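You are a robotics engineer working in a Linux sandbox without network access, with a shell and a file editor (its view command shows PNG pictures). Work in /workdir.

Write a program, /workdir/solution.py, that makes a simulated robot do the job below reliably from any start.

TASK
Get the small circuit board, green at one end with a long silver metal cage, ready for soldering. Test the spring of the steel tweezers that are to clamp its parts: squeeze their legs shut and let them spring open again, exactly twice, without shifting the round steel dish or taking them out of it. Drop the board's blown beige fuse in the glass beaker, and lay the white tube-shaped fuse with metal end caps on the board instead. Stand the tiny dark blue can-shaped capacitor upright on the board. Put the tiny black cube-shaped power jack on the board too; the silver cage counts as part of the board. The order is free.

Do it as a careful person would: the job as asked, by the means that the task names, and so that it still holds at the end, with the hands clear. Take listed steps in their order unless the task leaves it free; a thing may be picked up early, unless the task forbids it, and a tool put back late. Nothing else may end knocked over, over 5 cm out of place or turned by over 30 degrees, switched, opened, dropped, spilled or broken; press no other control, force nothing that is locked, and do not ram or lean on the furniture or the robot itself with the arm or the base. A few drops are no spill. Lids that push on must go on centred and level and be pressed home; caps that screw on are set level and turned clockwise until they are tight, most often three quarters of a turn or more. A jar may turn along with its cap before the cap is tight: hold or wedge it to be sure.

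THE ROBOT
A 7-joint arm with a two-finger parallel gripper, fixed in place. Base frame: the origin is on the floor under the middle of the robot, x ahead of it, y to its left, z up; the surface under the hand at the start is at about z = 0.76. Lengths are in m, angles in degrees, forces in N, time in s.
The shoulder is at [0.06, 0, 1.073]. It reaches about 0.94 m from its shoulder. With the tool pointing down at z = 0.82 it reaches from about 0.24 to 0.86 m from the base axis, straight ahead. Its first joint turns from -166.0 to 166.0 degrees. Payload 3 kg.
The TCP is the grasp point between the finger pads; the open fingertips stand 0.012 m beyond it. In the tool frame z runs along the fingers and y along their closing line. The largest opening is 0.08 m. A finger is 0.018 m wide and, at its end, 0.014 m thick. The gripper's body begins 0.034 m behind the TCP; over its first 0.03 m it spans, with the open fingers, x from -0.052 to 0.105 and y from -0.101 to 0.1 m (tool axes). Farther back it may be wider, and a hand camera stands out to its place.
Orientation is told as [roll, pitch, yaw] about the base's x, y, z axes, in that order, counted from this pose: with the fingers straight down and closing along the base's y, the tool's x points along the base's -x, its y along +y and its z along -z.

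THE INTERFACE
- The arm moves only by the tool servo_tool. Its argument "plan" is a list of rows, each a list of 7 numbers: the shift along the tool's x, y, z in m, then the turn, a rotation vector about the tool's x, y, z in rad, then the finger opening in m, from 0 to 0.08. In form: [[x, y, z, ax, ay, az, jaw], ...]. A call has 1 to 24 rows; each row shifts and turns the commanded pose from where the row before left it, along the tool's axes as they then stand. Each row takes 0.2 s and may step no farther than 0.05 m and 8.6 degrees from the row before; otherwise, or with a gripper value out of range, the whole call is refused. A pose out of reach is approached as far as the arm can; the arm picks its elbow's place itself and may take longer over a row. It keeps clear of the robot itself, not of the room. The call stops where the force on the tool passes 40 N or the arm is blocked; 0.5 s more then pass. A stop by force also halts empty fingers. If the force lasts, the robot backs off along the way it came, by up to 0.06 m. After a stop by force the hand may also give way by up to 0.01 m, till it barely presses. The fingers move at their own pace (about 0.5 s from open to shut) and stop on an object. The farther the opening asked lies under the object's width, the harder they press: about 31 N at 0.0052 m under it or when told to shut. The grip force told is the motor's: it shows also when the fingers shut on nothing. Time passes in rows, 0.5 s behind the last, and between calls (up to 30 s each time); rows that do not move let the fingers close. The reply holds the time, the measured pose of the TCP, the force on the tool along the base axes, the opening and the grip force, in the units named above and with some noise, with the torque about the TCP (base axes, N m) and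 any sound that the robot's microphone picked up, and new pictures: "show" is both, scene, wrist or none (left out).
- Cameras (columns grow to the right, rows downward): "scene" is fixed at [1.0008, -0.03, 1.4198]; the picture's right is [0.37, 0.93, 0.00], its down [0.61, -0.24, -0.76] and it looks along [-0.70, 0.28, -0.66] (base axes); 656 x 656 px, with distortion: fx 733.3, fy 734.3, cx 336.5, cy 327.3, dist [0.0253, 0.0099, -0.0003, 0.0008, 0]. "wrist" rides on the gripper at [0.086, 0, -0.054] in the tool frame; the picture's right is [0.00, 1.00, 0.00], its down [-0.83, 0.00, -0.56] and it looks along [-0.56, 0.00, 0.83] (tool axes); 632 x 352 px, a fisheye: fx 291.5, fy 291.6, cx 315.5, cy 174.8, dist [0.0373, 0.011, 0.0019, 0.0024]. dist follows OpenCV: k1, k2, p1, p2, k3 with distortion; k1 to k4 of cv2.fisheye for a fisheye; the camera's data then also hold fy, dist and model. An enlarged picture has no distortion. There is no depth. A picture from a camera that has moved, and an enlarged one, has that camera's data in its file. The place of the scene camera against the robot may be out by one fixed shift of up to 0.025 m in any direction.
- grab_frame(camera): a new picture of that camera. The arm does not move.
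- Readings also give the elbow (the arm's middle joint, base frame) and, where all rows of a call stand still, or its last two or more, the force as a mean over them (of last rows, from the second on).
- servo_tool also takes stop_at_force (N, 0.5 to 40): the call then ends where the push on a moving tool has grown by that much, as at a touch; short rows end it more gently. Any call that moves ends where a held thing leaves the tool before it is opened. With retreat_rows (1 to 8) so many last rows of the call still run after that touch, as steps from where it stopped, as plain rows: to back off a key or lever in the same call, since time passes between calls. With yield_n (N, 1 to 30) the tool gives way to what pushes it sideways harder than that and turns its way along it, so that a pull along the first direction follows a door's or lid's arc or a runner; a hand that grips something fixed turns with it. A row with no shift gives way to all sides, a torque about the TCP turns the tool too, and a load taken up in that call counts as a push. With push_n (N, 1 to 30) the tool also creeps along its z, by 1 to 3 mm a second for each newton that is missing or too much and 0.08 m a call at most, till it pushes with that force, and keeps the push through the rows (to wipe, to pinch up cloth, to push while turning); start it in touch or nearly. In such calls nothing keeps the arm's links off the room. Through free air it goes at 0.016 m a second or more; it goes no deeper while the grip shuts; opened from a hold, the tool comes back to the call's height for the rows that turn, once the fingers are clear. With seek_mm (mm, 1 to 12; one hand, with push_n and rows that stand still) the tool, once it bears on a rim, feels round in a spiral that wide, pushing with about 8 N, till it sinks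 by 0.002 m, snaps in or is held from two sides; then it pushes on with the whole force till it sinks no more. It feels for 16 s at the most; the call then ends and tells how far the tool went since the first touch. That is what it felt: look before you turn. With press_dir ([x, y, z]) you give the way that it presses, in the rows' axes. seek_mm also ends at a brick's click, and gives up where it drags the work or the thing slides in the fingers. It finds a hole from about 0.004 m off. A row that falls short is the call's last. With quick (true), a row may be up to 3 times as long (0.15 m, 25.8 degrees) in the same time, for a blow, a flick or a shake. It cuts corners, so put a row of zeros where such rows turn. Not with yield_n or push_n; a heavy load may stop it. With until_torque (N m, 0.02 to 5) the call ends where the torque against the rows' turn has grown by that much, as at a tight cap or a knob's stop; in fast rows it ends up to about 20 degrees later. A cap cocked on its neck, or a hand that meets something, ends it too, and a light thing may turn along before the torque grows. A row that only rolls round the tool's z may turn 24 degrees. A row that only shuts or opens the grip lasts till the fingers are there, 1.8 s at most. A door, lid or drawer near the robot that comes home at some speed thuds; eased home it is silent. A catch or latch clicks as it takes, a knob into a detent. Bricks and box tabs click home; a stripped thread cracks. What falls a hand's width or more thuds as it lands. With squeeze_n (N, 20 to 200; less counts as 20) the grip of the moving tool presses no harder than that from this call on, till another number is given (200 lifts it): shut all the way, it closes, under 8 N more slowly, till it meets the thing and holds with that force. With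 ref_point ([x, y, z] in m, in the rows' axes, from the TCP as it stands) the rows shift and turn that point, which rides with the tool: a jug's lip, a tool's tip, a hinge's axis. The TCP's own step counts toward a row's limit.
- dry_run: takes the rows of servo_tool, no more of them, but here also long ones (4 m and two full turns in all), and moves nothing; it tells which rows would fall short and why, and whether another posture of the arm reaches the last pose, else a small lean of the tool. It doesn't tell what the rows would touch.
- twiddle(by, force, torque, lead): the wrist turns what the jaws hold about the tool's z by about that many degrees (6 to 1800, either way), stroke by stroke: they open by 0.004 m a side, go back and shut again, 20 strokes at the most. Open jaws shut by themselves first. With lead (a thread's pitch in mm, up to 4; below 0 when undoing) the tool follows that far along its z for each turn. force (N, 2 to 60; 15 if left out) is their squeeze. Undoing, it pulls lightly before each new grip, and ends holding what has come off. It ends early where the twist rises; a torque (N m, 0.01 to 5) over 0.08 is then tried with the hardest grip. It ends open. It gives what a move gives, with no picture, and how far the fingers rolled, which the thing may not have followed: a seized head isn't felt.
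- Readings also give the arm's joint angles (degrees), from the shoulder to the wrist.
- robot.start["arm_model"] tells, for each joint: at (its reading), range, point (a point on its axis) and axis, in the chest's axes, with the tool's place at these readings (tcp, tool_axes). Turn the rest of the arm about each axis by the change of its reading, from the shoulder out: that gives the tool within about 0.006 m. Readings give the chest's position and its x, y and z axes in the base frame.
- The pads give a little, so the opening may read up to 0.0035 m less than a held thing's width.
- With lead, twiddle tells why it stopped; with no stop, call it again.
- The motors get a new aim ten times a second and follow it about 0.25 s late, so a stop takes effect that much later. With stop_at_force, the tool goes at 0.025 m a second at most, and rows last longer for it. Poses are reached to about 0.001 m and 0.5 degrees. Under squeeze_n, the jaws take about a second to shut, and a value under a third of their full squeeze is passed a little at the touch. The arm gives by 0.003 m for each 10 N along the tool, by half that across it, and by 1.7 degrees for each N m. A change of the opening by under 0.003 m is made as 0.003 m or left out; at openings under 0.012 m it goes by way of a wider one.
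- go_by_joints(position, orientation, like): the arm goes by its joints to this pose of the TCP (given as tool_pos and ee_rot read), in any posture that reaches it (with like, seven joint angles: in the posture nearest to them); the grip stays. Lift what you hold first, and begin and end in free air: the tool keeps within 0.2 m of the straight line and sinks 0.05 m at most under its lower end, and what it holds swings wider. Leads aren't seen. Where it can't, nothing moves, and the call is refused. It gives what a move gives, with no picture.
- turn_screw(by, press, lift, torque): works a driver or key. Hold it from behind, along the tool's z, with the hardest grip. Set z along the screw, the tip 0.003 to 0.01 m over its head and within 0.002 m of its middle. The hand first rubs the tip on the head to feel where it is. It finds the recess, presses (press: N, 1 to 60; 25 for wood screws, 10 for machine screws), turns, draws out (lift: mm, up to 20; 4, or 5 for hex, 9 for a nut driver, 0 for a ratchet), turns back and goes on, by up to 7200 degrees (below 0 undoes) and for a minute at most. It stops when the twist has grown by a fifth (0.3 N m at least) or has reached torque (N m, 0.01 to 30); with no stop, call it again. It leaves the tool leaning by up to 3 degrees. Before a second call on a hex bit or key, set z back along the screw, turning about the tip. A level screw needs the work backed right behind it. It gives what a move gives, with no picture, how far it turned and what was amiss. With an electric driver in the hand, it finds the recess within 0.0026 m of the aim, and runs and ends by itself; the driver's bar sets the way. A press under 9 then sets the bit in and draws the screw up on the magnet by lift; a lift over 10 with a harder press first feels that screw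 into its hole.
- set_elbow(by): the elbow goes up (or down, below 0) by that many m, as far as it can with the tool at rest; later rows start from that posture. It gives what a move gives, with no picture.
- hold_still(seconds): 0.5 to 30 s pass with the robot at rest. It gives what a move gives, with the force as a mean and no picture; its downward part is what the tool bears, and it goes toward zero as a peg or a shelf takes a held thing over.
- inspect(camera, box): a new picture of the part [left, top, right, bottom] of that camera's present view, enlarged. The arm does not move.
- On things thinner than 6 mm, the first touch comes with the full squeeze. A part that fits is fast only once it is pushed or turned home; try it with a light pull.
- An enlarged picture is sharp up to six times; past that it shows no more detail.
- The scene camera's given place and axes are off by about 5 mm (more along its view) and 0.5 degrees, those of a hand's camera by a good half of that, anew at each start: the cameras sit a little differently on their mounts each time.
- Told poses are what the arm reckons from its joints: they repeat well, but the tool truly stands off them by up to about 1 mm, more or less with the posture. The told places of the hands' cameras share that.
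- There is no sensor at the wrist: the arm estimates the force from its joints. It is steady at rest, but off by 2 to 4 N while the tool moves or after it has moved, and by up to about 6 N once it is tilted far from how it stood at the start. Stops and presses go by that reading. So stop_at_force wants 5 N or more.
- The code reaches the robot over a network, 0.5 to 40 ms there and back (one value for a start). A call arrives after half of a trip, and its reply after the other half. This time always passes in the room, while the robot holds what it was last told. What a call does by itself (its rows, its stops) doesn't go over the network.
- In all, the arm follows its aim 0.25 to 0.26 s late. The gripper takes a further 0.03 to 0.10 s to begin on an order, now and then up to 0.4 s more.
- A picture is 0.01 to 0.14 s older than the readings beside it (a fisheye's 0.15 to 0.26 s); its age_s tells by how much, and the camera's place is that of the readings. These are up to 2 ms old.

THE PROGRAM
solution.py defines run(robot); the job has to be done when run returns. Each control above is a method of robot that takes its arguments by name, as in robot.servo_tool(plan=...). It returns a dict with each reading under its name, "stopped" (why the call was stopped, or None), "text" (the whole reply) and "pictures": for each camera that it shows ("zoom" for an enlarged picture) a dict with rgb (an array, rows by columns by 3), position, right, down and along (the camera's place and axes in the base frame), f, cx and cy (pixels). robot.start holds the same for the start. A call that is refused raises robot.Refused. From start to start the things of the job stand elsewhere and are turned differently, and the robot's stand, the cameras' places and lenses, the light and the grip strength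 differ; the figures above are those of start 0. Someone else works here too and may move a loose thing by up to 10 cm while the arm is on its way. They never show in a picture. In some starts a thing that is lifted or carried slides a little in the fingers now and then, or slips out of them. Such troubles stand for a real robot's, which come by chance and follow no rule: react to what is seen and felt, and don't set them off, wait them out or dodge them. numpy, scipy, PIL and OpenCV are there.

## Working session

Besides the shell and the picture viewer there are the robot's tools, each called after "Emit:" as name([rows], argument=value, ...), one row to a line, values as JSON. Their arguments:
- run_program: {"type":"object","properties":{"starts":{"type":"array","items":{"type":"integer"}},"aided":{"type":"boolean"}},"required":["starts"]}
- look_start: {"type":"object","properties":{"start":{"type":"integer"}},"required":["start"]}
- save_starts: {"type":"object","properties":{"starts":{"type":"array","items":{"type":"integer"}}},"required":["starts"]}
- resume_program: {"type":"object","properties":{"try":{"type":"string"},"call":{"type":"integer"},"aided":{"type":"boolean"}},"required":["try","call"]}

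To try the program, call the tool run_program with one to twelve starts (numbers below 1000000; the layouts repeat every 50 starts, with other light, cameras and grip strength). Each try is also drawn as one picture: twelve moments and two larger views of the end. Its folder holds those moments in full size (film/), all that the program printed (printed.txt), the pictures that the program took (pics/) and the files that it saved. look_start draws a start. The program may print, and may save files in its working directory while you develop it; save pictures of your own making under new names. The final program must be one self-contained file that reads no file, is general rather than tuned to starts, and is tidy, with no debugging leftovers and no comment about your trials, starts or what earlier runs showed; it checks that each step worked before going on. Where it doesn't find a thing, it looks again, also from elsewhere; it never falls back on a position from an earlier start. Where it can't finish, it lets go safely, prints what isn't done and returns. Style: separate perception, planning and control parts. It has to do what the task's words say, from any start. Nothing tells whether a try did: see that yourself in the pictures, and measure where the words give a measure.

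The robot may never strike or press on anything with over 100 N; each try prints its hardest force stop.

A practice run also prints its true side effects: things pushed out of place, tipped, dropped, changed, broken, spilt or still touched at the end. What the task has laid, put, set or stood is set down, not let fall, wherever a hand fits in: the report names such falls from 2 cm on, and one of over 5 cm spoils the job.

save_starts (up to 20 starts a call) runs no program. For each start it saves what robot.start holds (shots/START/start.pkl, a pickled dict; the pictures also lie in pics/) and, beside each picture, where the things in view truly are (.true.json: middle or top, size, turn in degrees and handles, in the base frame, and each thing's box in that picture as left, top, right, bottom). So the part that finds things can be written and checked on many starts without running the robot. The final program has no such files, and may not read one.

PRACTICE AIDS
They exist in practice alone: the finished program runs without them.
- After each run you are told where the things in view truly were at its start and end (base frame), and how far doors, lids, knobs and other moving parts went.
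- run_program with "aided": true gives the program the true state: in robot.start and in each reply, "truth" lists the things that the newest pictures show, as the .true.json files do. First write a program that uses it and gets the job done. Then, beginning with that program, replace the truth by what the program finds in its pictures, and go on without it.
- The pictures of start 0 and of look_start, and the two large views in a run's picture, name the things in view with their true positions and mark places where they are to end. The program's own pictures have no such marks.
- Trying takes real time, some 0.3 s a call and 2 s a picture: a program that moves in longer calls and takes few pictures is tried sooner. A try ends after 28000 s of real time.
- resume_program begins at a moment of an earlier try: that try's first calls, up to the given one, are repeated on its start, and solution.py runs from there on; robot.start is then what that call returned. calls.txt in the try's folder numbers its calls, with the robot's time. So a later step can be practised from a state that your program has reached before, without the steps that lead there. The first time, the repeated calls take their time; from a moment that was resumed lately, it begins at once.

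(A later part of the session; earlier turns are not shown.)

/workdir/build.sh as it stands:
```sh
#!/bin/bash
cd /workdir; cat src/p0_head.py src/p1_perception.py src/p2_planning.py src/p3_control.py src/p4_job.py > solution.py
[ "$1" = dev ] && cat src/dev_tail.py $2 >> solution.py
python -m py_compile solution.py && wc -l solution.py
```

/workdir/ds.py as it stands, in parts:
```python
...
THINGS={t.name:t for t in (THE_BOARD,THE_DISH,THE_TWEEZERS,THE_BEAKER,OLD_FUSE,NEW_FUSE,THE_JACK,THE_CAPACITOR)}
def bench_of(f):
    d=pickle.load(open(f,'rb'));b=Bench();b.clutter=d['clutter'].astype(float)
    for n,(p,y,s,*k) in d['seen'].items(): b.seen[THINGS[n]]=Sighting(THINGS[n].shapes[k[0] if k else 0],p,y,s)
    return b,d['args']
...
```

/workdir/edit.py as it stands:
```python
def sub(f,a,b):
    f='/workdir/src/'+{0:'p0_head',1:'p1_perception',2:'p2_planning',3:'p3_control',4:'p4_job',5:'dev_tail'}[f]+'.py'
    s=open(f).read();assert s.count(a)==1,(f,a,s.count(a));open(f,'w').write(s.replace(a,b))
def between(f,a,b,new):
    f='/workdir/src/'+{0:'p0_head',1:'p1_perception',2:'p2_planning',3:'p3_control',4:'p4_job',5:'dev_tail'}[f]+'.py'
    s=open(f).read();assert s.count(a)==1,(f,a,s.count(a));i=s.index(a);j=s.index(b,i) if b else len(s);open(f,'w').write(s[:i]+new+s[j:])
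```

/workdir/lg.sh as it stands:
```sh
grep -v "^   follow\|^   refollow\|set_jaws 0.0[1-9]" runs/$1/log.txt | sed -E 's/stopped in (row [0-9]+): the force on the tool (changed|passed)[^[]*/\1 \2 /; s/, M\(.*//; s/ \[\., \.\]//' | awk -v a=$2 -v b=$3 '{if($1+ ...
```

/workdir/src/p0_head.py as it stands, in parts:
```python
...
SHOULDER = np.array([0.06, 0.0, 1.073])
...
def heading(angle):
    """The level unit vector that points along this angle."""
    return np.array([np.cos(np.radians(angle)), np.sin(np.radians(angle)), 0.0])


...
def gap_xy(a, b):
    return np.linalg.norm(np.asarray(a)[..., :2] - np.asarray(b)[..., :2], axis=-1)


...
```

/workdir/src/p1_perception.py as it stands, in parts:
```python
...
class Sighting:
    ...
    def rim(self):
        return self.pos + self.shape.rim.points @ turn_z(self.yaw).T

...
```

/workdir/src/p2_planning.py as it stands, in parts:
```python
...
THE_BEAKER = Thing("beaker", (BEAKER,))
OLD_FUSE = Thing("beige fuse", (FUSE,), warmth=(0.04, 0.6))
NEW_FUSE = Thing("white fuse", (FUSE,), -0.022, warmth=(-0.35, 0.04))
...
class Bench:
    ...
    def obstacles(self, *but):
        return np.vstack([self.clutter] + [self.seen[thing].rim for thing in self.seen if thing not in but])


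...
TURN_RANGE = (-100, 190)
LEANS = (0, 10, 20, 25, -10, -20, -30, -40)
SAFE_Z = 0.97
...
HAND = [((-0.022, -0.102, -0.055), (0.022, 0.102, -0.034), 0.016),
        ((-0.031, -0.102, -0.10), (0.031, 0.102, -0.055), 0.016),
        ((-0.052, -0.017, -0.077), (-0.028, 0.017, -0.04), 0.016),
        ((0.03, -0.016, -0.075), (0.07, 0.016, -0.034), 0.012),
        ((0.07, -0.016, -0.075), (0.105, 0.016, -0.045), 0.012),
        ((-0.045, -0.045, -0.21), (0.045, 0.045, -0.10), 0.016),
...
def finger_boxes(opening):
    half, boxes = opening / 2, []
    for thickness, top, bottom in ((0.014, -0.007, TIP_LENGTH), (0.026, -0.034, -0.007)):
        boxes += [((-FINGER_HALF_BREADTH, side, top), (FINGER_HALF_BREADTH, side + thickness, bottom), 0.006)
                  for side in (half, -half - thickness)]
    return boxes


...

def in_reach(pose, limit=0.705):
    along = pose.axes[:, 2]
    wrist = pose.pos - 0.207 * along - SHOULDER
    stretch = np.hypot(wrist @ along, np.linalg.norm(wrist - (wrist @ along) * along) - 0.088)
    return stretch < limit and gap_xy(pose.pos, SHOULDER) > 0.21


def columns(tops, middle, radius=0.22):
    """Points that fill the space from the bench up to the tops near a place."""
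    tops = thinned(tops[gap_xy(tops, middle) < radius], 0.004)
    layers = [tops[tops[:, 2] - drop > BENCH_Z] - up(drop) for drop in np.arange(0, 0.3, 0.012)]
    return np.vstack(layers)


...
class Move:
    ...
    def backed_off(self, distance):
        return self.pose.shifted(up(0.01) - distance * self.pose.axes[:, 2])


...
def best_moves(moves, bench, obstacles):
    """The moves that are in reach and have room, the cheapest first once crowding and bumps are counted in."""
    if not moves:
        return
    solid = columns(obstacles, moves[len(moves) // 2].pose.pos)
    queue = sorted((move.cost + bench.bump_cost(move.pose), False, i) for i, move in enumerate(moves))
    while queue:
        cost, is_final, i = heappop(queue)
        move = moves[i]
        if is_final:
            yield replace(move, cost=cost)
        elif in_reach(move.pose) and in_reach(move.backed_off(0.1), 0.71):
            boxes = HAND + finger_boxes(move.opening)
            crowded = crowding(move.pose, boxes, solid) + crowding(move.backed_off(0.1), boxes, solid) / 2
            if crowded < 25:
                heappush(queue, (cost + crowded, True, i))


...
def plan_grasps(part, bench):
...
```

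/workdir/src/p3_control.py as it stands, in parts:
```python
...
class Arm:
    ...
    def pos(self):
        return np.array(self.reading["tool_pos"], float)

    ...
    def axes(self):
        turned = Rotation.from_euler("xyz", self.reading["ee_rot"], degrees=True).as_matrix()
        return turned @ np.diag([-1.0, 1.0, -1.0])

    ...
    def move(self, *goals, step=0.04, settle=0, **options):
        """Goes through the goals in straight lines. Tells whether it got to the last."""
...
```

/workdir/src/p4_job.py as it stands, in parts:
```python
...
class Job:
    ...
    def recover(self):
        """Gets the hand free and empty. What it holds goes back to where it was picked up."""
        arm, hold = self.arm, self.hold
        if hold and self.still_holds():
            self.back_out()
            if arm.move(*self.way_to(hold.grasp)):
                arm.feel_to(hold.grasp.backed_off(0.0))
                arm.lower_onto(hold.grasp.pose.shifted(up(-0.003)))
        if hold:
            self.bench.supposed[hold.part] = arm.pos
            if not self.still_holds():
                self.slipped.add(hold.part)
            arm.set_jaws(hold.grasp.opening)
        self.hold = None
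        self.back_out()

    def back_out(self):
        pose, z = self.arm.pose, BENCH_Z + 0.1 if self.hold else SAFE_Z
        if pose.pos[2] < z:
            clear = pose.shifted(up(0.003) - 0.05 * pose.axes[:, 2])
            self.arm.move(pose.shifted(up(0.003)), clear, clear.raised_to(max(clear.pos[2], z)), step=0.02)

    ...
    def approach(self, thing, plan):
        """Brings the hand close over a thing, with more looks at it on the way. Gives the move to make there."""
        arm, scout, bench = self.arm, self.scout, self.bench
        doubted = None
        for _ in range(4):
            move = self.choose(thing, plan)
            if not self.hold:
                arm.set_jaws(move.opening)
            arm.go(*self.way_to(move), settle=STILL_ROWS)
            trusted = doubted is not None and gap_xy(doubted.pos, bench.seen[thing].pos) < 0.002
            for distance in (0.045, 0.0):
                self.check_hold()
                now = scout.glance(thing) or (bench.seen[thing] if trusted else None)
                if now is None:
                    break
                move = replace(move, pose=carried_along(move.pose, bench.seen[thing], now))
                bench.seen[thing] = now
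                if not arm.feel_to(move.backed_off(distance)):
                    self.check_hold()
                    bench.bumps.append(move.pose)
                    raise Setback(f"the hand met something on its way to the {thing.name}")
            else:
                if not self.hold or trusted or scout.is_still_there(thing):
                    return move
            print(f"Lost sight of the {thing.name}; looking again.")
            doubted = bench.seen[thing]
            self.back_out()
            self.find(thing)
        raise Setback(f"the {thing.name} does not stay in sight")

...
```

View /workdir/v/a.png

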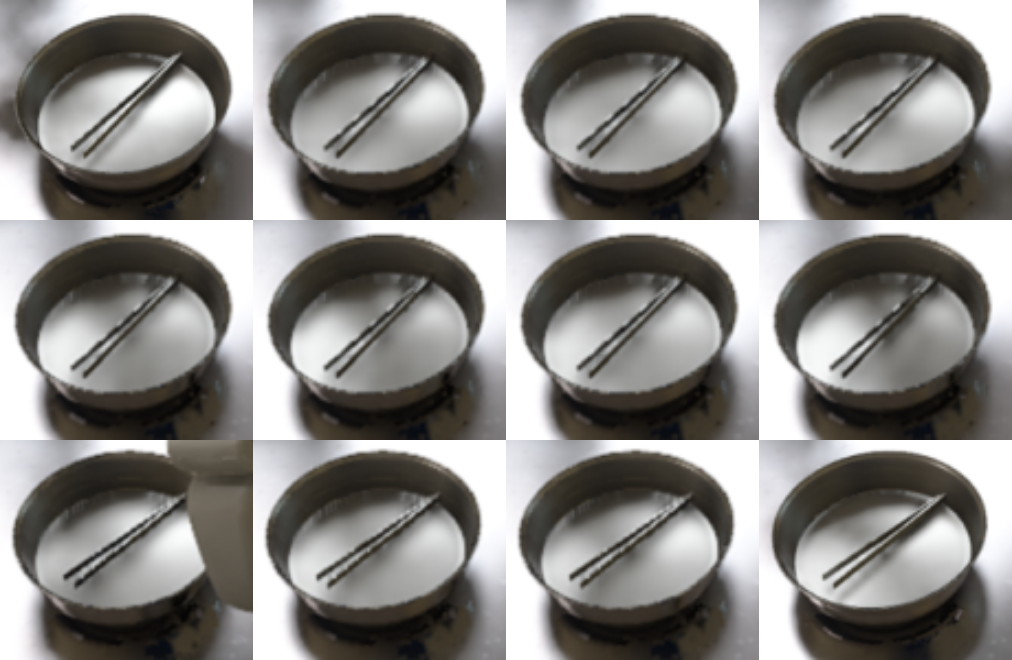

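```bash
cd /workdir; rm -rf src_v3; cp -r src src_v3; cat edit.py; python - <<'E'
from edit import *
between(2,'def in_reach(pose','def columns(','''def wrist_centre(pose):
    """Where the forearm ends: behind the hand, and off its axis toward the shoulder."""
    along = pose.axes[:, 2]
    behind = pose.pos - 0.207 * along
    aside = np.cross(along, np.cross(SHOULDER - behind, along))
    return behind + 0.088 * aside / np.linalg.norm(aside)


def wrist_box(pose):
    centre = (wrist_centre(pose) - pose.pos) @ pose.axes
    return centre - 0.055, centre + 0.055, 0.016


def in_reach(pose, limit=0.71):
    return np.linalg.norm(wrist_centre(pose) - SHOULDER) < limit and gap_xy(pose.pos, SHOULDER) > 0.21


''')
sub(2,'def columns(tops, middle, radius=0.22):','def columns(tops, middle, radius=0.28):')
sub(2,'''        elif in_reach(move.pose) and in_reach(move.backed_off(0.1), 0.71):
            boxes = HAND + finger_boxes(move.opening)
''','''        elif in_reach(move.pose) and in_reach(move.backed_off(0.1)):
            boxes = [*HAND, *finger_boxes(move.opening), wrist_box(move.pose)]
''')
sub(2,'LEANS = (0, 10, 20, 25, -10, -20, -30, -40)','LEANS = (0, 10, 20, 26, 32, -10, -20, -30, -40)')
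sub(4,'''            trusted = doubted is not None and gap_xy(doubted.pos, bench.seen[thing].pos) < 0.002
''','''            trusted = doubted is not None and gap_xy(doubted.pos, bench.seen[thing].pos) < 0.002
            doubted = bench.seen[thing]
''')
sub(4,'''            doubted = bench.seen[thing]
            self.back_out()
''','''            self.back_out()
''')
E
sed -n '/^def wrist_centre/,/^def crowding/p' src/p2_planning.py; ls runs/*/bench_*plan_grasps.pkl | wc -l; ls -d runs/*| sed 's/_start.*//' | uniq -c | tr '\n' ' '
```

```text
def sub(f,a,b):
    f='/workdir/src/'+{0:'p0_head',1:'p1_perception',2:'p2_planning',3:'p3_control',4:'p4_job',5:'dev_tail'}[f]+'.py'
    s=open(f).read();assert s.count(a)==1,(f,a,s.count(a));open(f,'w').write(s.replace(a,b))
def between(f,a,b,new):
    f='/workdir/src/'+{0:'p0_head',1:'p1_perception',2:'p2_planning',3:'p3_control',4:'p4_job',5:'dev_tail'}[f]+'.py'
    s=open(f).read();assert s.count(a)==1,(f,a,s.count(a));i=s.index(a);j=s.index(b,i) if b else len(s);open(f,'w').write(s[:i]+new+s[j:])
def wrist_centre(pose):
    """Where the forearm ends: behind the hand, and off its axis toward the shoulder."""
    along = pose.axes[:, 2]
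    behind = pose.pos - 0.207 * along
    aside = np.cross(along, np.cross(SHOULDER - behind, along))
    return behind + 0.088 * aside / np.linalg.norm(aside)


def wrist_box(pose):
    centre = (wrist_centre(pose) - pose.pos) @ pose.axes
    return centre - 0.055, centre + 0.055, 0.016


def in_reach(pose, limit=0.71):
    return np.linalg.norm(wrist_centre(pose) - SHOULDER) < limit and gap_xy(pose.pos, SHOULDER) > 0.21


def columns(tops, middle, radius=0.28):
    """Points that fill the space from the bench up to the tops near a place."""
    tops = thinned(tops[gap_xy(tops, middle) < radius], 0.004)
    layers = [tops[tops[:, 2] - drop > BENCH_Z] - up(drop) for drop in np.arange(0, 0.3, 0.012)]
    return np.vstack(layers)


def crowding(pose, boxes, solid):
265
      1 runs/002       1 runs/003       1 runs/004       6 runs/005       8 runs/006       6 runs/007       2 runs/008       2 runs/009       1 runs/010       6 runs/011       1 runs/012       1 runs/013      12 runs/014       4 runs/015       3 runs/016       6 runs/017       4 runs/018       1 runs/019       1 runs/020       1 runs/021       1 runs/022       6 runs/023 
```

```bash
cd /workdir; cat > t22.py <<'E'
from ds import *
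import sys,time
rng=np.random.default_rng(0)
seen=set();tot=0;bad=[];hard=0
for f in sorted(glob.glob('runs/01[14568]_*/bench_*plan_grasps.pkl'))+sorted(glob.glob('runs/023*/bench_*plan_grasps.pkl')):
    try: b,a=bench_of(f)
    except Exception as e: continue
    lay=int(re.search(r'start(\d+)',f)[1])%50
    if (lay,a[0]) in seen or a[0]=='beige fuse': continue
    seen.add((lay,a[0]));t=THINGS[a[0]];s=b.seen[t]
    for k in range(6):
        n=replace(s,pos=s.pos+heading(rng.uniform(0,360))*rng.uniform(.06,.09),yaw=s.yaw+rng.uniform(-25,25)*(s.shape.period>0))
        O=b.obstacles(t)
        if cKDTree(O[:,:2]).query(n.rim[:,:2])[0].min()<.012: continue
        b.seen[t]=n;G=list(islice(plan_grasps(t,b),1));tot+=1
        if not G or G[0].cost>12: bad.append((lay,a[0],n.pos.round(3).tolist(),round(np.hypot(*n.pos[:2]),3),round(G[0].cost,1) if G else None));print(bad[-1],flush=True)
print(tot,len(bad),len(seen))
E
time python t22.py
```

```text
(10, 'white fuse', [0.859, -0.357, 0.763], np.float64(0.93), None)
(10, 'white fuse', [0.82, -0.371, 0.763], np.float64(0.9), np.float64(27.8))
(10, 'capacitor', [0.839, -0.43, 0.776], np.float64(0.943), None)
(10, 'capacitor', [0.861, -0.345, 0.776], np.float64(0.928), None)
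(15, 'white fuse', [0.908, 0.379, 0.763], np.float64(0.984), None)
(15, 'white fuse', [0.909, 0.372, 0.763], np.float64(0.982), None)
(8, 'white fuse', [0.886, 0.097, 0.763], np.float64(0.891), np.float64(14.0))
(12, 'white fuse', [0.849, 0.365, 0.763], np.float64(0.924), None)
(12, 'white fuse', [0.841, 0.35, 0.763], np.float64(0.911), np.float64(16.1))
258 9 60
real	2m12.872s
user	2m12.781s
sys	0m0.152s
```

```bash
cd /workdir; ./build.sh dev; python -m pyflakes solution.py | head
```

```text
1701 solution.py
python3.13: No module named pyflakes
```

Emit:
run_program(starts=[62,108,116,67,150,152,155,157,160,165])

```text
start 62: the program ran to its end; ended at 658 s after 328 calls; force stops 0; side effects: none; picture: runs/024_start62/film.png
truly, at the start (base frame, m): tweezers leg middle [0.662, 0.108, 0.778], turned to -0.0 degrees (shut 0.0, open 5.0); beige ceramic fuse middle [0.449, 0.357, 0.769], turned -45.0 degrees; small glass beaker middle [0.283, 0.416, 0.788], turned 73.0 degrees; blue capacitor middle [0.688, 0.421, 0.77], turned -168.0 degrees; card slot board middle [0.463, 0.343, 0.763], turned -45.0 degrees; white ceramic fuse middle [0.781, 0.359, 0.763], turned 148.0 degrees; spare power jack middle [0.526, 0.243, 0.765], turned 81.0 degrees; steel tweezers middle [0.668, 0.111, 0.778], turned -47.0 degrees; steel parts dish middle [0.675, 0.103, 0.781], turned -45.0 degrees; grey penlight cell middle [0.555, 0.421, 0.767], turned 49.0 degrees; coin cell middle [0.435, 0.485, 0.762], turned -45.0 degrees; blue penlight cell middle [0.506, 0.471, 0.767], turned 35.0 degrees
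truly, at the end (base frame, m): tweezers leg middle [0.662, 0.109, 0.778], turned to -0.0 degrees (shut 0.0, open 5.0); beige ceramic fuse middle [0.28, 0.417, 0.772], turned -131.0 degrees; small glass beaker middle [0.283, 0.416, 0.788], turned 73.0 degrees; blue capacitor middle [0.462, 0.34, 0.776], turned 150.0 degrees; card slot board middle [0.463, 0.343, 0.763], turned -45.0 degrees; white ceramic fuse middle [0.444, 0.358, 0.769], turned -136.0 degrees; spare power jack middle [0.427, 0.376, 0.771], turned 61.0 degrees; coin cell middle [0.435, 0.485, 0.762], turned -45.0 degrees; blue penlight cell middle [0.506, 0.471, 0.767], turned 35.0 degrees; grey penlight cell middle [0.555, 0.421, 0.767], turned 49.0 degrees; spare processor chip middle [0.449, 0.534, 0.762], turned -39.0 degrees
truly, parts that move: tweezers leg turns from 0 (shut) to 5 (open) degrees: -0 at the start, -0 to 5.3 on the way, -0 at the end; multimeter dial turns from 0 (shut) to 144 (open) degrees: 0 at the start, 0 to 0 on the way, 0 at the end; brush slider slides from 0 (shut) to 19 (open) mm: 0 at the start, 0 to 0 on the way, 0 at the end; solder station heat knob turns from 0 (shut) to 180 (open) degrees: 0 at the start, 0 to 0 on the way, 0 at the end; supply volts knob turns from 0 (shut) to 270 (open) degrees: 0 at the start, 0 to 0 on the way, 0 at the end; supply current limit knob turns from 0 (shut) to 270 (open) degrees: 0 at the start, 0 to 0 on the way, 0 at the end; supply power switch turns from 0 (shut) to 40 (open) degrees: -0 at the start, -0 to -0 on the way, -0 at the end; top left parts cabinet drawer slides from 0 (shut) to 125 (open) mm: 0 at the start, 0 to 0 on the way, 0 at the end
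Lost sight of the capacitor; looking again.
The board is ready for soldering.

start 108: the program ran to its end; ended at 1582 s after 835 calls; force stops 0; side effects: capacitor tipped; picture: runs/024_start108/film.png
truly, at the start (base frame, m): tweezers leg middle [0.744, 0.097, 0.778], turned to -0.0 degrees (shut 0.0, open 5.0); beige ceramic fuse middle [0.531, 0.346, 0.769], turned -45.0 degrees; small glass beaker middle [0.376, 0.363, 0.788], turned -21.0 degrees; blue capacitor middle [0.711, 0.301, 0.77], turned -22.0 degrees; card slot board middle [0.545, 0.332, 0.763], turned -45.0 degrees; white ceramic fuse middle [0.823, 0.16, 0.763], turned -55.0 degrees; spare power jack middle [0.628, 0.216, 0.765], turned -88.0 degrees; coin cell middle [0.517, 0.473, 0.762], turned -45.0 degrees; grey penlight cell middle [0.637, 0.41, 0.767], turned 49.0 degrees; blue penlight cell middle [0.588, 0.459, 0.767], turned 35.0 degrees; steel tweezers middle [0.75, 0.099, 0.778], turned -47.0 degrees
truly, at the end (base frame, m): tweezers leg middle [0.744, 0.097, 0.778], turned to -0.0 degrees (shut 0.0, open 5.0); beige ceramic fuse middle [0.37, 0.369, 0.772], turned 40.0 degrees; small glass beaker middle [0.376, 0.363, 0.788], turned -21.0 degrees; blue capacitor middle [0.684, 0.298, 0.765], turned -35.0 degrees; card slot board middle [0.545, 0.332, 0.763], turned -45.0 degrees; white ceramic fuse middle [0.527, 0.345, 0.769], turned -135.0 degrees; spare power jack middle [0.508, 0.363, 0.771], turned -120.0 degrees; steel tweezers middle [0.749, 0.099, 0.778], turned -48.0 degrees
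truly, parts that move: tweezers leg turns from 0 (shut) to 5 (open) degrees: -0 at the start, -0 to 5.3 on the way, -0 at the end; solder station heat knob turns from 0 (shut) to 180 (open) degrees: 0 at the start, 0 to 0 on the way, 0 at the end; supply volts knob turns from 0 (shut) to 270 (open) degrees: 0 at the start, 0 to 0 on the way, 0 at the end; supply current limit knob turns from 0 (shut) to 270 (open) degrees: 0 at the start, 0 to 0 on the way, 0 at the end; supply power switch turns from 0 (shut) to 40 (open) degrees: -0 at the start, -0 to -0 on the way, -0 at the end; multimeter dial turns from 0 (shut) to 144 (open) degrees: 0 at the start, 0 to 0 on the way, 0 at the end; top left parts cabinet drawer slides from 0 (shut) to 125 (open) mm: 0 at the start, 0 to 0 on the way, 0 at the end
Lost sight of the white fuse; looking again.
Trouble in move_part: stopped in row 4: the held thing left the tool; the commanded pose is now the measured one
Lost sight of the capacitor; looking again.
Trouble in move_part: the hand has no free way to the capacitor
Trouble in move_part: the hand has no free way to the capacitor
Trouble in move_part: the hand has no free way to the capacitor
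Trouble in move_part: the hand has no free way to the capacitor
Trouble in move_part: the hand has no free way to the capacitor
Trouble in move_part: the hand has no free way to the capacitor
Trouble in move_part: the hand has no free way to the capacitor
Trouble in move_part: the hand has no free way to the capacitor
Trouble in move_part: the hand has no free way to the capacitor
Not done: the capacitor is not in place at the board.

start 116: the program ran to its end; ended at 654 s after 331 calls; force stops 0; side effects: none; picture: runs/024_start116/film.png
truly, at the start (base frame, m): tweezers leg middle [0.566, 0.161, 0.778], turned to -0.0 degrees (shut 0.0, open 5.0); beige ceramic fuse middle [0.353, 0.41, 0.769], turned -45.0 degrees; small glass beaker middle [0.266, 0.484, 0.788], turned -158.0 degrees; blue capacitor middle [0.527, 0.455, 0.77], turned 92.0 degrees; card slot board middle [0.368, 0.396, 0.763], turned -45.0 degrees; white ceramic fuse middle [0.583, 0.523, 0.763], turned 144.0 degrees; spare power jack middle [0.352, 0.241, 0.765], turned 179.0 degrees; grey penlight cell middle [0.46, 0.474, 0.767], turned 49.0 degrees; blue penlight cell middle [0.41, 0.524, 0.767], turned 35.0 degrees; coin cell middle [0.339, 0.538, 0.762], turned -45.0 degrees; steel tweezers middle [0.572, 0.164, 0.778], turned -47.0 degrees; spare processor chip middle [0.353, 0.587, 0.762], turned -39.0 degrees; power resistor middle [0.629, 0.304, 0.765], turned -35.0 degrees; steel parts dish middle [0.58, 0.156, 0.781], turned -45.0 degrees; soldering iron cord middle [0.599, 0.599, 0.766]
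truly, at the end (base frame, m): tweezers leg middle [0.566, 0.161, 0.778], turned to -0.0 degrees (shut 0.0, open 5.0); small glass beaker middle [0.266, 0.484, 0.788], turned -158.0 degrees; blue capacitor middle [0.366, 0.392, 0.776], turned 173.0 degrees; card slot board middle [0.368, 0.396, 0.763], turned -45.0 degrees; white ceramic fuse middle [0.35, 0.409, 0.769], turned -135.0 degrees; spare power jack middle [0.331, 0.428, 0.771], turned -165.0 degrees; steel tweezers middle [0.572, 0.164, 0.778], turned -48.0 degrees; steel parts dish middle [0.58, 0.156, 0.781], turned -46.0 degrees; power resistor middle [0.629, 0.304, 0.765], turned -35.0 degrees
truly, parts that move: tweezers leg turns from 0 (shut) to 5 (open) degrees: -0 at the start, -0 to 5.3 on the way, -0 at the end; multimeter dial turns from 0 (shut) to 144 (open) degrees: 0 at the start, 0 to 0 on the way, 0 at the end; supply volts knob turns from 0 (shut) to 270 (open) degrees: 0 at the start, 0 to 0 on the way, 0 at the end; solder station heat knob turns from 0 (shut) to 180 (open) degrees: 0 at the start, 0 to 0 on the way, 0 at the end; supply current limit knob turns from 0 (shut) to 270 (open) degrees: 0 at the start, 0 to 0 on the way, 0 at the end; supply power switch turns from 0 (shut) to 40 (open) degrees: -0 at the start, -0 to -0 on the way, -0 at the end
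Trouble in move_part: the hand came down on something
The board is ready for soldering.

start 67: the program ran to its end; ended at 730 s after 362 calls; force stops 0; side effects: none; picture: runs/024_start67/film.png
truly, at the start (base frame, m): tweezers leg middle [0.513, 0.186, 0.778], turned to -0.0 degrees (shut 0.0, open 5.0); beige ceramic fuse middle [0.3, 0.435, 0.769], turned -45.0 degrees; small glass beaker middle [0.271, 0.329, 0.788], turned -150.0 degrees; blue capacitor middle [0.655, 0.374, 0.77], turned -125.0 degrees; card slot board middle [0.314, 0.421, 0.763], turned -45.0 degrees; white ceramic fuse middle [0.564, 0.391, 0.763], turned -12.0 degrees; spare power jack middle [0.348, 0.112, 0.765], turned 118.0 degrees; steel tweezers middle [0.519, 0.188, 0.778], turned -47.0 degrees; steel parts dish middle [0.527, 0.181, 0.781], turned -45.0 degrees; power resistor middle [0.576, 0.329, 0.765], turned -35.0 degrees; supply volts knob middle [0.691, 0.402, 0.826], turned to 0.0 degrees (shut 0.0, open 270.0); grey penlight cell middle [0.407, 0.499, 0.767], turned 49.0 degrees; supply current limit knob middle [0.731, 0.362, 0.826], turned to 0.0 degrees (shut 0.0, open 270.0); supply power switch middle [0.679, 0.408, 0.784], turned to -0.0 degrees (shut 0.0, open 40.0); soldering iron cord middle [0.528, 0.529, 0.766]; blue penlight cell middle [0.357, 0.548, 0.767], turned 35.0 degrees
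truly, at the end (base frame, m): tweezers leg middle [0.513, 0.186, 0.778], turned to -0.0 degrees (shut 0.0, open 5.0); beige ceramic fuse middle [0.277, 0.322, 0.772], turned -135.0 degrees; small glass beaker middle [0.271, 0.329, 0.788], turned -150.0 degrees; blue capacitor middle [0.312, 0.419, 0.776], turned -173.0 degrees; card slot board middle [0.315, 0.421, 0.763], turned -45.0 degrees; white ceramic fuse middle [0.297, 0.434, 0.769], turned 20.0 degrees; spare power jack middle [0.278, 0.453, 0.771], turned -150.0 degrees; steel tweezers middle [0.519, 0.189, 0.778], turned -48.0 degrees; steel parts dish middle [0.527, 0.181, 0.781], turned -46.0 degrees; power resistor middle [0.576, 0.329, 0.765], turned -35.0 degrees; supply volts knob middle [0.691, 0.402, 0.826], turned to 0.0 degrees (shut 0.0, open 270.0)
truly, parts that move: tweezers leg turns from 0 (shut) to 5 (open) degrees: -0 at the start, -0 to 5.3 on the way, -0 at the end; supply volts knob turns from 0 (shut) to 270 (open) degrees: 0 at the start, 0 to 0 on the way, 0 at the end; supply current limit knob turns from 0 (shut) to 270 (open) degrees: 0 at the start, 0 to 0 on the way, 0 at the end; supply power switch turns from 0 (shut) to 40 (open) degrees: -0 at the start, -0 to -0 on the way, -0 at the end; multimeter dial turns from 0 (shut) to 144 (open) degrees: 0 at the start, 0 to 0 on the way, 0 at the end; solder station heat knob turns from 0 (shut) to 180 (open) degrees: 0 at the start, 0 to 0 on the way, 0 at the end
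Lost sight of the white fuse; looking again.
Trouble in move_part: the hand came down on something
The board is ready for soldering.

start 150: the program ran to its end; ended at 661 s after 344 calls; force stops 0; side effects: none; picture: runs/024_start150/film.png
truly, at the start (base frame, m): tweezers leg middle [0.6, 0.17, 0.778], turned to -0.0 degrees (shut 0.0, open 5.0); beige ceramic fuse middle [0.387, 0.419, 0.769], turned -45.0 degrees; small glass beaker middle [0.291, 0.254, 0.788], turned -23.0 degrees; blue capacitor middle [0.61, 0.364, 0.77], turned -43.0 degrees; card slot board middle [0.401, 0.405, 0.763], turned -45.0 degrees; white ceramic fuse middle [0.721, 0.307, 0.763], turned 120.0 degrees; spare power jack middle [0.488, 0.079, 0.765], turned 89.0 degrees; red test lead plug middle [0.047, 0.648, 0.794], turned -46.0 degrees; black test lead middle [0.131, 0.639, 0.767]; black test lead plug middle [0.034, 0.661, 0.794], turned -46.0 degrees; multimeter dial middle [0.064, 0.694, 0.79], turned to 0.0 degrees (shut 0.0, open 144.0); red test lead middle [0.101, 0.698, 0.779]; coin cell middle [0.373, 0.547, 0.762], turned -45.0 degrees; black multimeter middle [0.069, 0.698, 0.775], turned -46.0 degrees; black test probe middle [0.309, 0.675, 0.765], turned -136.0 degrees
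truly, at the end (base frame, m): tweezers leg middle [0.6, 0.17, 0.778], turned to -0.0 degrees (shut 0.0, open 5.0); beige ceramic fuse middle [0.284, 0.26, 0.772], turned -136.0 degrees; small glass beaker middle [0.291, 0.254, 0.788], turned -23.0 degrees; blue capacitor middle [0.399, 0.402, 0.776], turned 43.0 degrees; card slot board middle [0.401, 0.405, 0.763], turned -45.0 degrees; white ceramic fuse middle [0.384, 0.421, 0.769], turned 45.0 degrees; spare power jack middle [0.364, 0.435, 0.771], turned -149.0 degrees; grey penlight cell middle [0.493, 0.483, 0.767], turned 49.0 degrees; coin cell middle [0.373, 0.547, 0.762], turned -45.0 degrees; blue penlight cell middle [0.444, 0.533, 0.767], turned 35.0 degrees; spare processor chip middle [0.387, 0.596, 0.762], turned -39.0 degrees
truly, parts that move: tweezers leg turns from 0 (shut) to 5 (open) degrees: -0 at the start, -0 to 5.3 on the way, -0 at the end; multimeter dial turns from 0 (shut) to 144 (open) degrees: 0 at the start, 0 to 0 on the way, 0 at the end; brush slider slides from 0 (shut) to 19 (open) mm: 0 at the start, 0 to 0 on the way, 0 at the end; supply volts knob turns from 0 (shut) to 270 (open) degrees: 0 at the start, 0 to 0 on the way, 0 at the end; solder station heat knob turns from 0 (shut) to 180 (open) degrees: 0 at the start, 0 to 0 on the way, 0 at the end; supply current limit knob turns from 0 (shut) to 270 (open) degrees: 0 at the start, 0 to 0 on the way, 0 at the end; supply power switch turns from 0 (shut) to 40 (open) degrees: -0 at the start, -0 to -0 on the way, -0 at the end; top left parts cabinet drawer slides from 0 (shut) to 125 (open) mm: 0 at the start, 0 to 0 on the way, 0 at the end
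Trouble in move_part: stopped in row 5: the held thing left the tool; the commanded pose is now the measured one
The board is ready for soldering.

start 152: the program ran to its end; ended at 659 s after 338 calls; force stops 0; side effects: none; picture: runs/024_start152/film.png
truly, at the start (base frame, m): tweezers leg middle [0.544, -0.224, 0.778], turned to -0.0 degrees (shut 0.0, open 5.0); beige ceramic fuse middle [0.57, 0.103, 0.769], turned -90.0 degrees; small glass beaker middle [0.375, 0.088, 0.788], turned 83.0 degrees; blue capacitor middle [0.747, -0.134, 0.77], turned 47.0 degrees; card slot board middle [0.57, 0.083, 0.763], turned -90.0 degrees; white ceramic fuse middle [0.816, 0.136, 0.763], turned 105.0 degrees; spare power jack middle [0.448, -0.156, 0.765], turned -46.0 degrees; steel tweezers middle [0.55, -0.226, 0.778], turned -92.0 degrees; steel parts dish middle [0.55, -0.237, 0.781], turned -90.0 degrees; power resistor middle [0.69, -0.167, 0.765], turned -80.0 degrees
truly, at the end (base frame, m): tweezers leg middle [0.545, -0.223, 0.778], turned to -0.0 degrees (shut 0.0, open 5.0); beige ceramic fuse middle [0.377, 0.093, 0.772], turned -172.0 degrees; small glass beaker middle [0.375, 0.088, 0.788], turned 83.0 degrees; blue capacitor middle [0.567, 0.082, 0.776], turned 131.0 degrees; card slot board middle [0.57, 0.083, 0.763], turned -90.0 degrees; white ceramic fuse middle [0.567, 0.106, 0.769], turned -180.0 degrees; spare power jack middle [0.569, 0.13, 0.771], turned 76.0 degrees; grey penlight cell middle [0.69, 0.073, 0.767], turned 4.0 degrees; blue penlight cell middle [0.69, 0.143, 0.767], turned -10.0 degrees; coin cell middle [0.65, 0.203, 0.762], turned -90.0 degrees
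truly, parts that move: tweezers leg turns from 0 (shut) to 5 (open) degrees: -0 at the start, -0 to 5.3 on the way, -0 at the end; multimeter dial turns from 0 (shut) to 144 (open) degrees: 0 at the start, 0 to 0 on the way, 0 at the end; brush slider slides from 0 (shut) to 19 (open) mm: 0 at the start, 0 to 0 on the way, 0 at the end; solder station heat knob turns from 0 (shut) to 180 (open) degrees: 0 at the start, 0 to 0 on the way, 0 at the end; supply volts knob turns from 0 (shut) to 270 (open) degrees: 0 at the start, 0 to 0 on the way, 0 at the end; supply current limit knob turns from 0 (shut) to 270 (open) degrees: 0 at the start, 0 to 0 on the way, 0 at the end; supply power switch turns from 0 (shut) to 40 (open) degrees: -0 at the start, -0 to -0 on the way, -0 at the end
Lost sight of the power jack; looking again.
The board is ready for soldering.

start 155: the program ran to its end; ended at 597 s after 307 calls; force stops 0; side effects: none; picture: runs/024_start155/film.png
truly, at the start (base frame, m): tweezers leg middle [0.648, 0.122, 0.778], turned to -0.0 degrees (shut 0.0, open 5.0); beige ceramic fuse middle [0.435, 0.371, 0.769], turned -45.0 degrees; small glass beaker middle [0.457, 0.207, 0.788], turned 128.0 degrees; blue capacitor middle [0.572, 0.304, 0.77], turned -98.0 degrees; card slot board middle [0.449, 0.357, 0.763], turned -45.0 degrees; white ceramic fuse middle [0.552, 0.34, 0.763], turned 25.0 degrees; spare power jack middle [0.434, 0.262, 0.765], turned -105.0 degrees; grey penlight cell middle [0.541, 0.435, 0.767], turned 49.0 degrees; coin cell middle [0.421, 0.499, 0.762], turned -45.0 degrees; blue penlight cell middle [0.491, 0.485, 0.767], turned 35.0 degrees; spare processor chip middle [0.435, 0.548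, 0.762], turned -39.0 degrees; steel tweezers middle [0.653, 0.125, 0.778], turned -47.0 degrees; supply volts knob middle [0.691, 0.472, 0.826], turned to 0.0 degrees (shut 0.0, open 270.0); steel parts dish middle [0.661, 0.117, 0.781], turned -45.0 degrees; power resistor middle [0.711, 0.265, 0.765], turned -35.0 degrees; supply current limit knob middle [0.731, 0.433, 0.826], turned to 0.0 degrees (shut 0.0, open 270.0)
truly, at the end (base frame, m): tweezers leg middle [0.648, 0.123, 0.778], turned to -0.0 degrees (shut 0.0, open 5.0); beige ceramic fuse middle [0.457, 0.211, 0.772], turned -145.0 degrees; small glass beaker middle [0.457, 0.207, 0.788], turned 128.0 degrees; blue capacitor middle [0.448, 0.354, 0.776], turned -155.0 degrees; card slot board middle [0.449, 0.357, 0.763], turned -45.0 degrees; white ceramic fuse middle [0.431, 0.37, 0.769], turned 45.0 degrees; spare power jack middle [0.413, 0.389, 0.771], turned 165.0 degrees; grey penlight cell middle [0.541, 0.435, 0.767], turned 49.0 degrees; blue penlight cell middle [0.491, 0.485, 0.767], turned 35.0 degrees; coin cell middle [0.421, 0.499, 0.762], turned -45.0 degrees
truly, parts that move: tweezers leg turns from 0 (shut) to 5 (open) degrees: -0 at the start, -0 to 5.3 on the way, -0 at the end; supply volts knob turns from 0 (shut) to 270 (open) degrees: 0 at the start, 0 to 0 on the way, 0 at the end; supply current limit knob turns from 0 (shut) to 270 (open) degrees: 0 at the start, 0 to 0 on the way, 0 at the end; multimeter dial turns from 0 (shut) to 144 (open) degrees: 0 at the start, 0 to 0 on the way, 0 at the end; solder station heat knob turns from 0 (shut) to 180 (open) degrees: 0 at the start, 0 to 0 on the way, 0 at the end; supply power switch turns from 0 (shut) to 40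 (open) degrees: -0 at the start, -0 to -0 on the way, -0 at the end
The board is ready for soldering.

start 157: the program ran to its end; ended at 604 s after 309 calls; force stops 0; side effects: none; picture: runs/024_start157/film.png
truly, at the start (base frame, m): tweezers leg middle [0.502, -0.287, 0.778], turned to -0.0 degrees (shut 0.0, open 5.0); beige ceramic fuse middle [0.528, 0.04, 0.769], turned -90.0 degrees; small glass beaker middle [0.447, -0.005, 0.788], turned -45.0 degrees; blue capacitor middle [0.639, -0.141, 0.77], turned -95.0 degrees; card slot board middle [0.528, 0.02, 0.763], turned -90.0 degrees; white ceramic fuse middle [0.713, -0.263, 0.763], turned -54.0 degrees; spare power jack middle [0.453, -0.155, 0.765], turned -21.0 degrees; red test lead plug middle [0.491, 0.475, 0.794], turned -91.0 degrees; black test lead middle [0.545, 0.409, 0.767]; multimeter dial middle [0.537, 0.495, 0.79], turned to 0.0 degrees (shut 0.0, open 144.0); coin cell middle [0.608, 0.14, 0.762], turned -90.0 degrees; red test lead middle [0.565, 0.472, 0.779]; black multimeter middle [0.543, 0.495, 0.775], turned -91.0 degrees; spare processor chip middle [0.653, 0.165, 0.762], turned -84.0 degrees
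truly, at the end (base frame, m): tweezers leg middle [0.502, -0.287, 0.778], turned to -0.0 degrees (shut 0.0, open 5.0); beige ceramic fuse middle [0.45, -0.006, 0.772], turned 179.0 degrees; small glass beaker middle [0.447, -0.005, 0.788], turned -45.0 degrees; blue capacitor middle [0.524, 0.017, 0.776], turned -24.0 degrees; card slot board middle [0.528, 0.02, 0.763], turned -90.0 degrees; white ceramic fuse middle [0.525, 0.047, 0.769], turned 0.0 degrees; spare power jack middle [0.525, 0.068, 0.771], turned 0.0 degrees; coin cell middle [0.608, 0.14, 0.762], turned -90.0 degrees; blue penlight cell middle [0.648, 0.08, 0.767], turned -10.0 degrees; grey penlight cell middle [0.648, 0.01, 0.767], turned 4.0 degrees; spare processor chip middle [0.653, 0.165, 0.762], turned -84.0 degrees
truly, parts that move: tweezers leg turns from 0 (shut) to 5 (open) degrees: -0 at the start, -0 to 5.3 on the way, -0 at the end; multimeter dial turns from 0 (shut) to 144 (open) degrees: 0 at the start, 0 to 0 on the way, 0 at the end; brush slider slides from 0 (shut) to 19 (open) mm: 0 at the start, 0 to 0 on the way, 0 at the end; solder station heat knob turns from 0 (shut) to 180 (open) degrees: 0 at the start, 0 to 0 on the way, 0 at the end; supply volts knob turns from 0 (shut) to 270 (open) degrees: 0 at the start, 0 to 0 on the way, 0 at the end; supply current limit knob turns from 0 (shut) to 270 (open) degrees: 0 at the start, 0 to 0 on the way, 0 at the end; supply power switch turns from 0 (shut) to 40 (open) degrees: -0 at the start, -0 to -0 on the way, -0 at the end
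The board is ready for soldering.

start 160: the program ran to its end; ended at 699 s after 360 calls; force stops 0; side effects: none; picture: runs/024_start160/film.png
truly, at the start (base frame, m): tweezers leg middle [0.544, -0.372, 0.778], turned to -0.0 degrees (shut 0.0, open 5.0); beige ceramic fuse middle [0.57, -0.045, 0.769], turned -90.0 degrees; small glass beaker middle [0.602, 0.153, 0.788], turned -105.0 degrees; blue capacitor middle [0.787, -0.387, 0.77], turned 122.0 degrees; card slot board middle [0.57, -0.065, 0.763], turned -90.0 degrees; white ceramic fuse middle [0.781, -0.323, 0.763], turned 116.0 degrees; spare power jack middle [0.599, -0.245, 0.765], turned -148.0 degrees; coin cell middle [0.65, 0.055, 0.762], turned -90.0 degrees; blue penlight cell middle [0.69, -0.005, 0.767], turned -10.0 degrees; spare processor chip middle [0.695, 0.08, 0.762], turned -84.0 degrees; grey penlight cell middle [0.69, -0.075, 0.767], turned 4.0 degrees; soldering iron cord middle [0.797, 0.0, 0.766]
truly, at the end (base frame, m): tweezers leg middle [0.545, -0.371, 0.778], turned to -0.0 degrees (shut 0.0, open 5.0); small glass beaker middle [0.602, 0.153, 0.788], turned -105.0 degrees; blue capacitor middle [0.566, -0.066, 0.776], turned 66.0 degrees; card slot board middle [0.57, -0.065, 0.763], turned -90.0 degrees; white ceramic fuse middle [0.567, -0.043, 0.769], turned -180.0 degrees; spare power jack middle [0.567, -0.017, 0.771], turned 105.0 degrees; coin cell middle [0.65, 0.055, 0.762], turned -90.0 degrees; grey penlight cell middle [0.69, -0.075, 0.767], turned 4.0 degrees; blue penlight cell middle [0.69, -0.005, 0.767], turned -10.0 degrees; spare processor chip middle [0.695, 0.08, 0.762], turned -84.0 degrees
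truly, parts that move: tweezers leg turns from 0 (shut) to 5 (open) degrees: -0 at the start, -0 to 5.3 on the way, -0 at the end; multimeter dial turns from 0 (shut) to 144 (open) degrees: 0 at the start, 0 to 0 on the way, 0 at the end; brush slider slides from 0 (shut) to 19 (open) mm: 0 at the start, 0 to 0 on the way, 0 at the end; solder station heat knob turns from 0 (shut) to 180 (open) degrees: 0 at the start, 0 to 0 on the way, 0 at the end; supply volts knob turns from 0 (shut) to 270 (open) degrees: 0 at the start, 0 to 0 on the way, 0 at the end; supply current limit knob turns from 0 (shut) to 270 (open) degrees: 0 at the start, 0 to 0 on the way, 0 at the end; supply power switch turns from 0 (shut) to 40 (open) degrees: -0 at the start, -0 to -0 on the way, -0 at the end; top left parts cabinet drawer slides from 0 (shut) to 125 (open) mm: 0 at the start, 0 to 0 on the way, 0 at the end
Trouble in move_part: stopped in row 5: the held thing left the tool; the commanded pose is now the measured one
Trouble in move_part: stopped in row 9: the held thing left the tool; the commanded pose is now the measured one
The board is ready for soldering.

start 165: the program ran to its end; ended at 612 s after 307 calls; force stops 0; side effects: none; picture: runs/024_start165/film.png
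truly, at the start (base frame, m): tweezers leg middle [0.75, 0.091, 0.778], turned to -0.0 degrees (shut 0.0, open 5.0); beige ceramic fuse middle [0.537, 0.34, 0.769], turned -45.0 degrees; small glass beaker middle [0.329, 0.277, 0.788], turned -14.0 degrees; blue capacitor middle [0.643, 0.326, 0.77], turned 121.0 degrees; card slot board middle [0.551, 0.326, 0.763], turned -45.0 degrees; white ceramic fuse middle [0.828, 0.357, 0.763], turned -153.0 degrees; spare power jack middle [0.6, 0.174, 0.765], turned 81.0 degrees
truly, at the end (base frame, m): tweezers leg middle [0.749, 0.091, 0.778], turned to -0.0 degrees (shut 0.0, open 5.0); beige ceramic fuse middle [0.331, 0.277, 0.772], turned 44.0 degrees; small glass beaker middle [0.329, 0.277, 0.788], turned -14.0 degrees; blue capacitor middle [0.549, 0.324, 0.776], turned 67.0 degrees; card slot board middle [0.551, 0.326, 0.763], turned -45.0 degrees; white ceramic fuse middle [0.531, 0.339, 0.769], turned -135.0 degrees; spare power jack middle [0.516, 0.357, 0.771], turned 60.0 degrees; coin cell middle [0.522, 0.468, 0.762], turned -45.0 degrees
truly, parts that move: tweezers leg turns from 0 (shut) to 5 (open) degrees: -0 at the start, -0 to 5.3 on the way, -0 at the end; multimeter dial turns from 0 (shut) to 144 (open) degrees: 0 at the start, 0 to 0 on the way, 0 at the end; brush slider slides from 0 (shut) to 19 (open) mm: 0 at the start, 0 to 0 on the way, 0 at the end; solder station heat knob turns from 0 (shut) to 180 (open) degrees: 0 at the start, 0 to 0 on the way, 0 at the end; supply volts knob turns from 0 (shut) to 270 (open) degrees: 0 at the start, 0 to 0 on the way, 0 at the end; supply current limit knob turns from 0 (shut) to 270 (open) degrees: 0 at the start, 0 to 0 on the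 way, 0 at the end; supply power switch turns from 0 (shut) to 40 (open) degrees: -0 at the start, -0 to -0 on the way, -0 at the end
The board is ready for soldering.
```

```bash
cd /workdir; grep -n "left the tool\|came down" runs/024_*/log.txt | grep -v "pick_up\|approach RAISED" | cut -c1-200; bash lg.sh 024_start108 235 380 200
```

```text
runs/024_start108/log.txt:127:391 servo_tool !! stopped in row 4: the held thing left the tool; the commanded pose is now the measured one [0.6306, 0.2663, 0.86] 0.0 ['heard: thud']
runs/024_start150/log.txt:79:215 servo_tool !! stopped in row 5: the held thing left the tool; the commanded pose is now the measured one [0.4843, 0.1288, 0.8637] 0.0 []
runs/024_start160/log.txt:77:213 servo_tool !! stopped in row 5: the held thing left the tool; the commanded pose is now the measured one [0.5986, -0.2453, 0.8348] 0.0 ['heard: thud']
runs/024_start160/log.txt:92:239 servo_tool !! stopped in row 9: the held thing left the tool; the commanded pose is now the measured one [0.5943, -0.1439, 0.8731] 0.0 ['heard: thud']
241 rest -> None
272 hints white fuse -> [[0.8226 0.1591 0.7632], [0.6414 0.4192 0.7632]]
   recognise white fuse S([0.8226 0.1594 0.7632] yaw 125.3 sc 0.62)
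285 scan white fuse [0.8226 0.1591 0.7632] 80 -> S([0.8225 0.1593 0.7632] yaw 125.6 sc 0.68)
286 choose white fuse . -> M([0.8225 0.1593 0.773 ] yaw 36 lean 0 open 0.0460 cost 7.38 0)
304 scan white fuse [0.8228 0.1594 0.7632] 0 -> S([0.8223 0.1592 0.7632] yaw 125.6 sc 0.70)
305 choose white fuse . -> M([0.8223 0.1592 0.773 ] yaw 36 lean 0 open 0.0460 cost 7.38 0)
311 approach white fuse . -> M([0.8228 0.1596 0.773 ] yaw 36 lean 0 open 0.0460 cost 7.38 0)
312 lower_onto P([0.8228 0.1596 0.773 ] 36 0) -> -0.0001
313 set_jaws 0.0000 -> 0.0308
314 pick_up white fuse -> None
315 choose board . -> M([0.5262 0.3449 0.7789] yaw -45 lean 0 open 0.0420 cost 0.39 )
321 approach board . -> M([0.5263 0.3455 0.7789] yaw -45 lean 0 open 0.0420 cost 0.39 )
322 servo_tool !! row 14 changed [0.5266, 0.3451, 0.7794] 0.0308 []
322 lower_onto P([0.5263 0.3455 0.7759] -45 0) -> 0.0035
   recognise white fuse S([0.5261 0.3444 0.7692] yaw 45.4 sc 0.87)
330 is_in_place white fuse -> True
330 hints power jack -> [[0.6275 0.2158 0.771 ], [0.1186 0.329  0.771 ]]
342 scan power jack [0.6275 0.2158 0.771 ] 0 -> S([0.6272 0.2158 0.771 ] yaw 91.7 sc 0.99)
343 choose power jack . -> M([0.6272 0.2158 0.775 ] yaw 2 lean 0 open 0.0252 cost 0.09 0)
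349 approach power jack . -> M([0.6278 0.2159 0.775 ] yaw 2 lean 0 open 0.0252 cost 0.09 0)
350 lower_onto P([0.6278 0.2159 0.775 ] 2 0) -> -0.0005
351 set_jaws 0.0000 -> 0.0103
352 pick_up power jack -> None
353 choose board . -> M([0.5086 0.3632 0.7805] yaw -30 lean 0 open 0.0210 cost 0.33 )
359 approach board . -> M([0.5082 0.3629 0.7805] yaw -30 lean 0 open 0.0210 cost 0.33 )
360 lower_onto P([0.5082 0.3629 0.7775] -30 0) -> 0.0025
   recognise power jack S([0.5079 0.3624 0.777 ] yaw 60.3 sc 0.99)
367 is_in_place power jack -> True
367 hints capacitor -> [[0.7103 0.2999 0.776 ], [0.708  0.6401 0.776 ]]
379 scan capacitor [0.7103 0.2999 0.776 ] 0 -> S([0.7103 0.3    0.776 ] yaw 0.0 sc 0.96)
380 choose capacitor . -> M([0.7103 0.3    0.778 ] yaw 25 lean 0 open 0.0240 cost 0.01 0)
```

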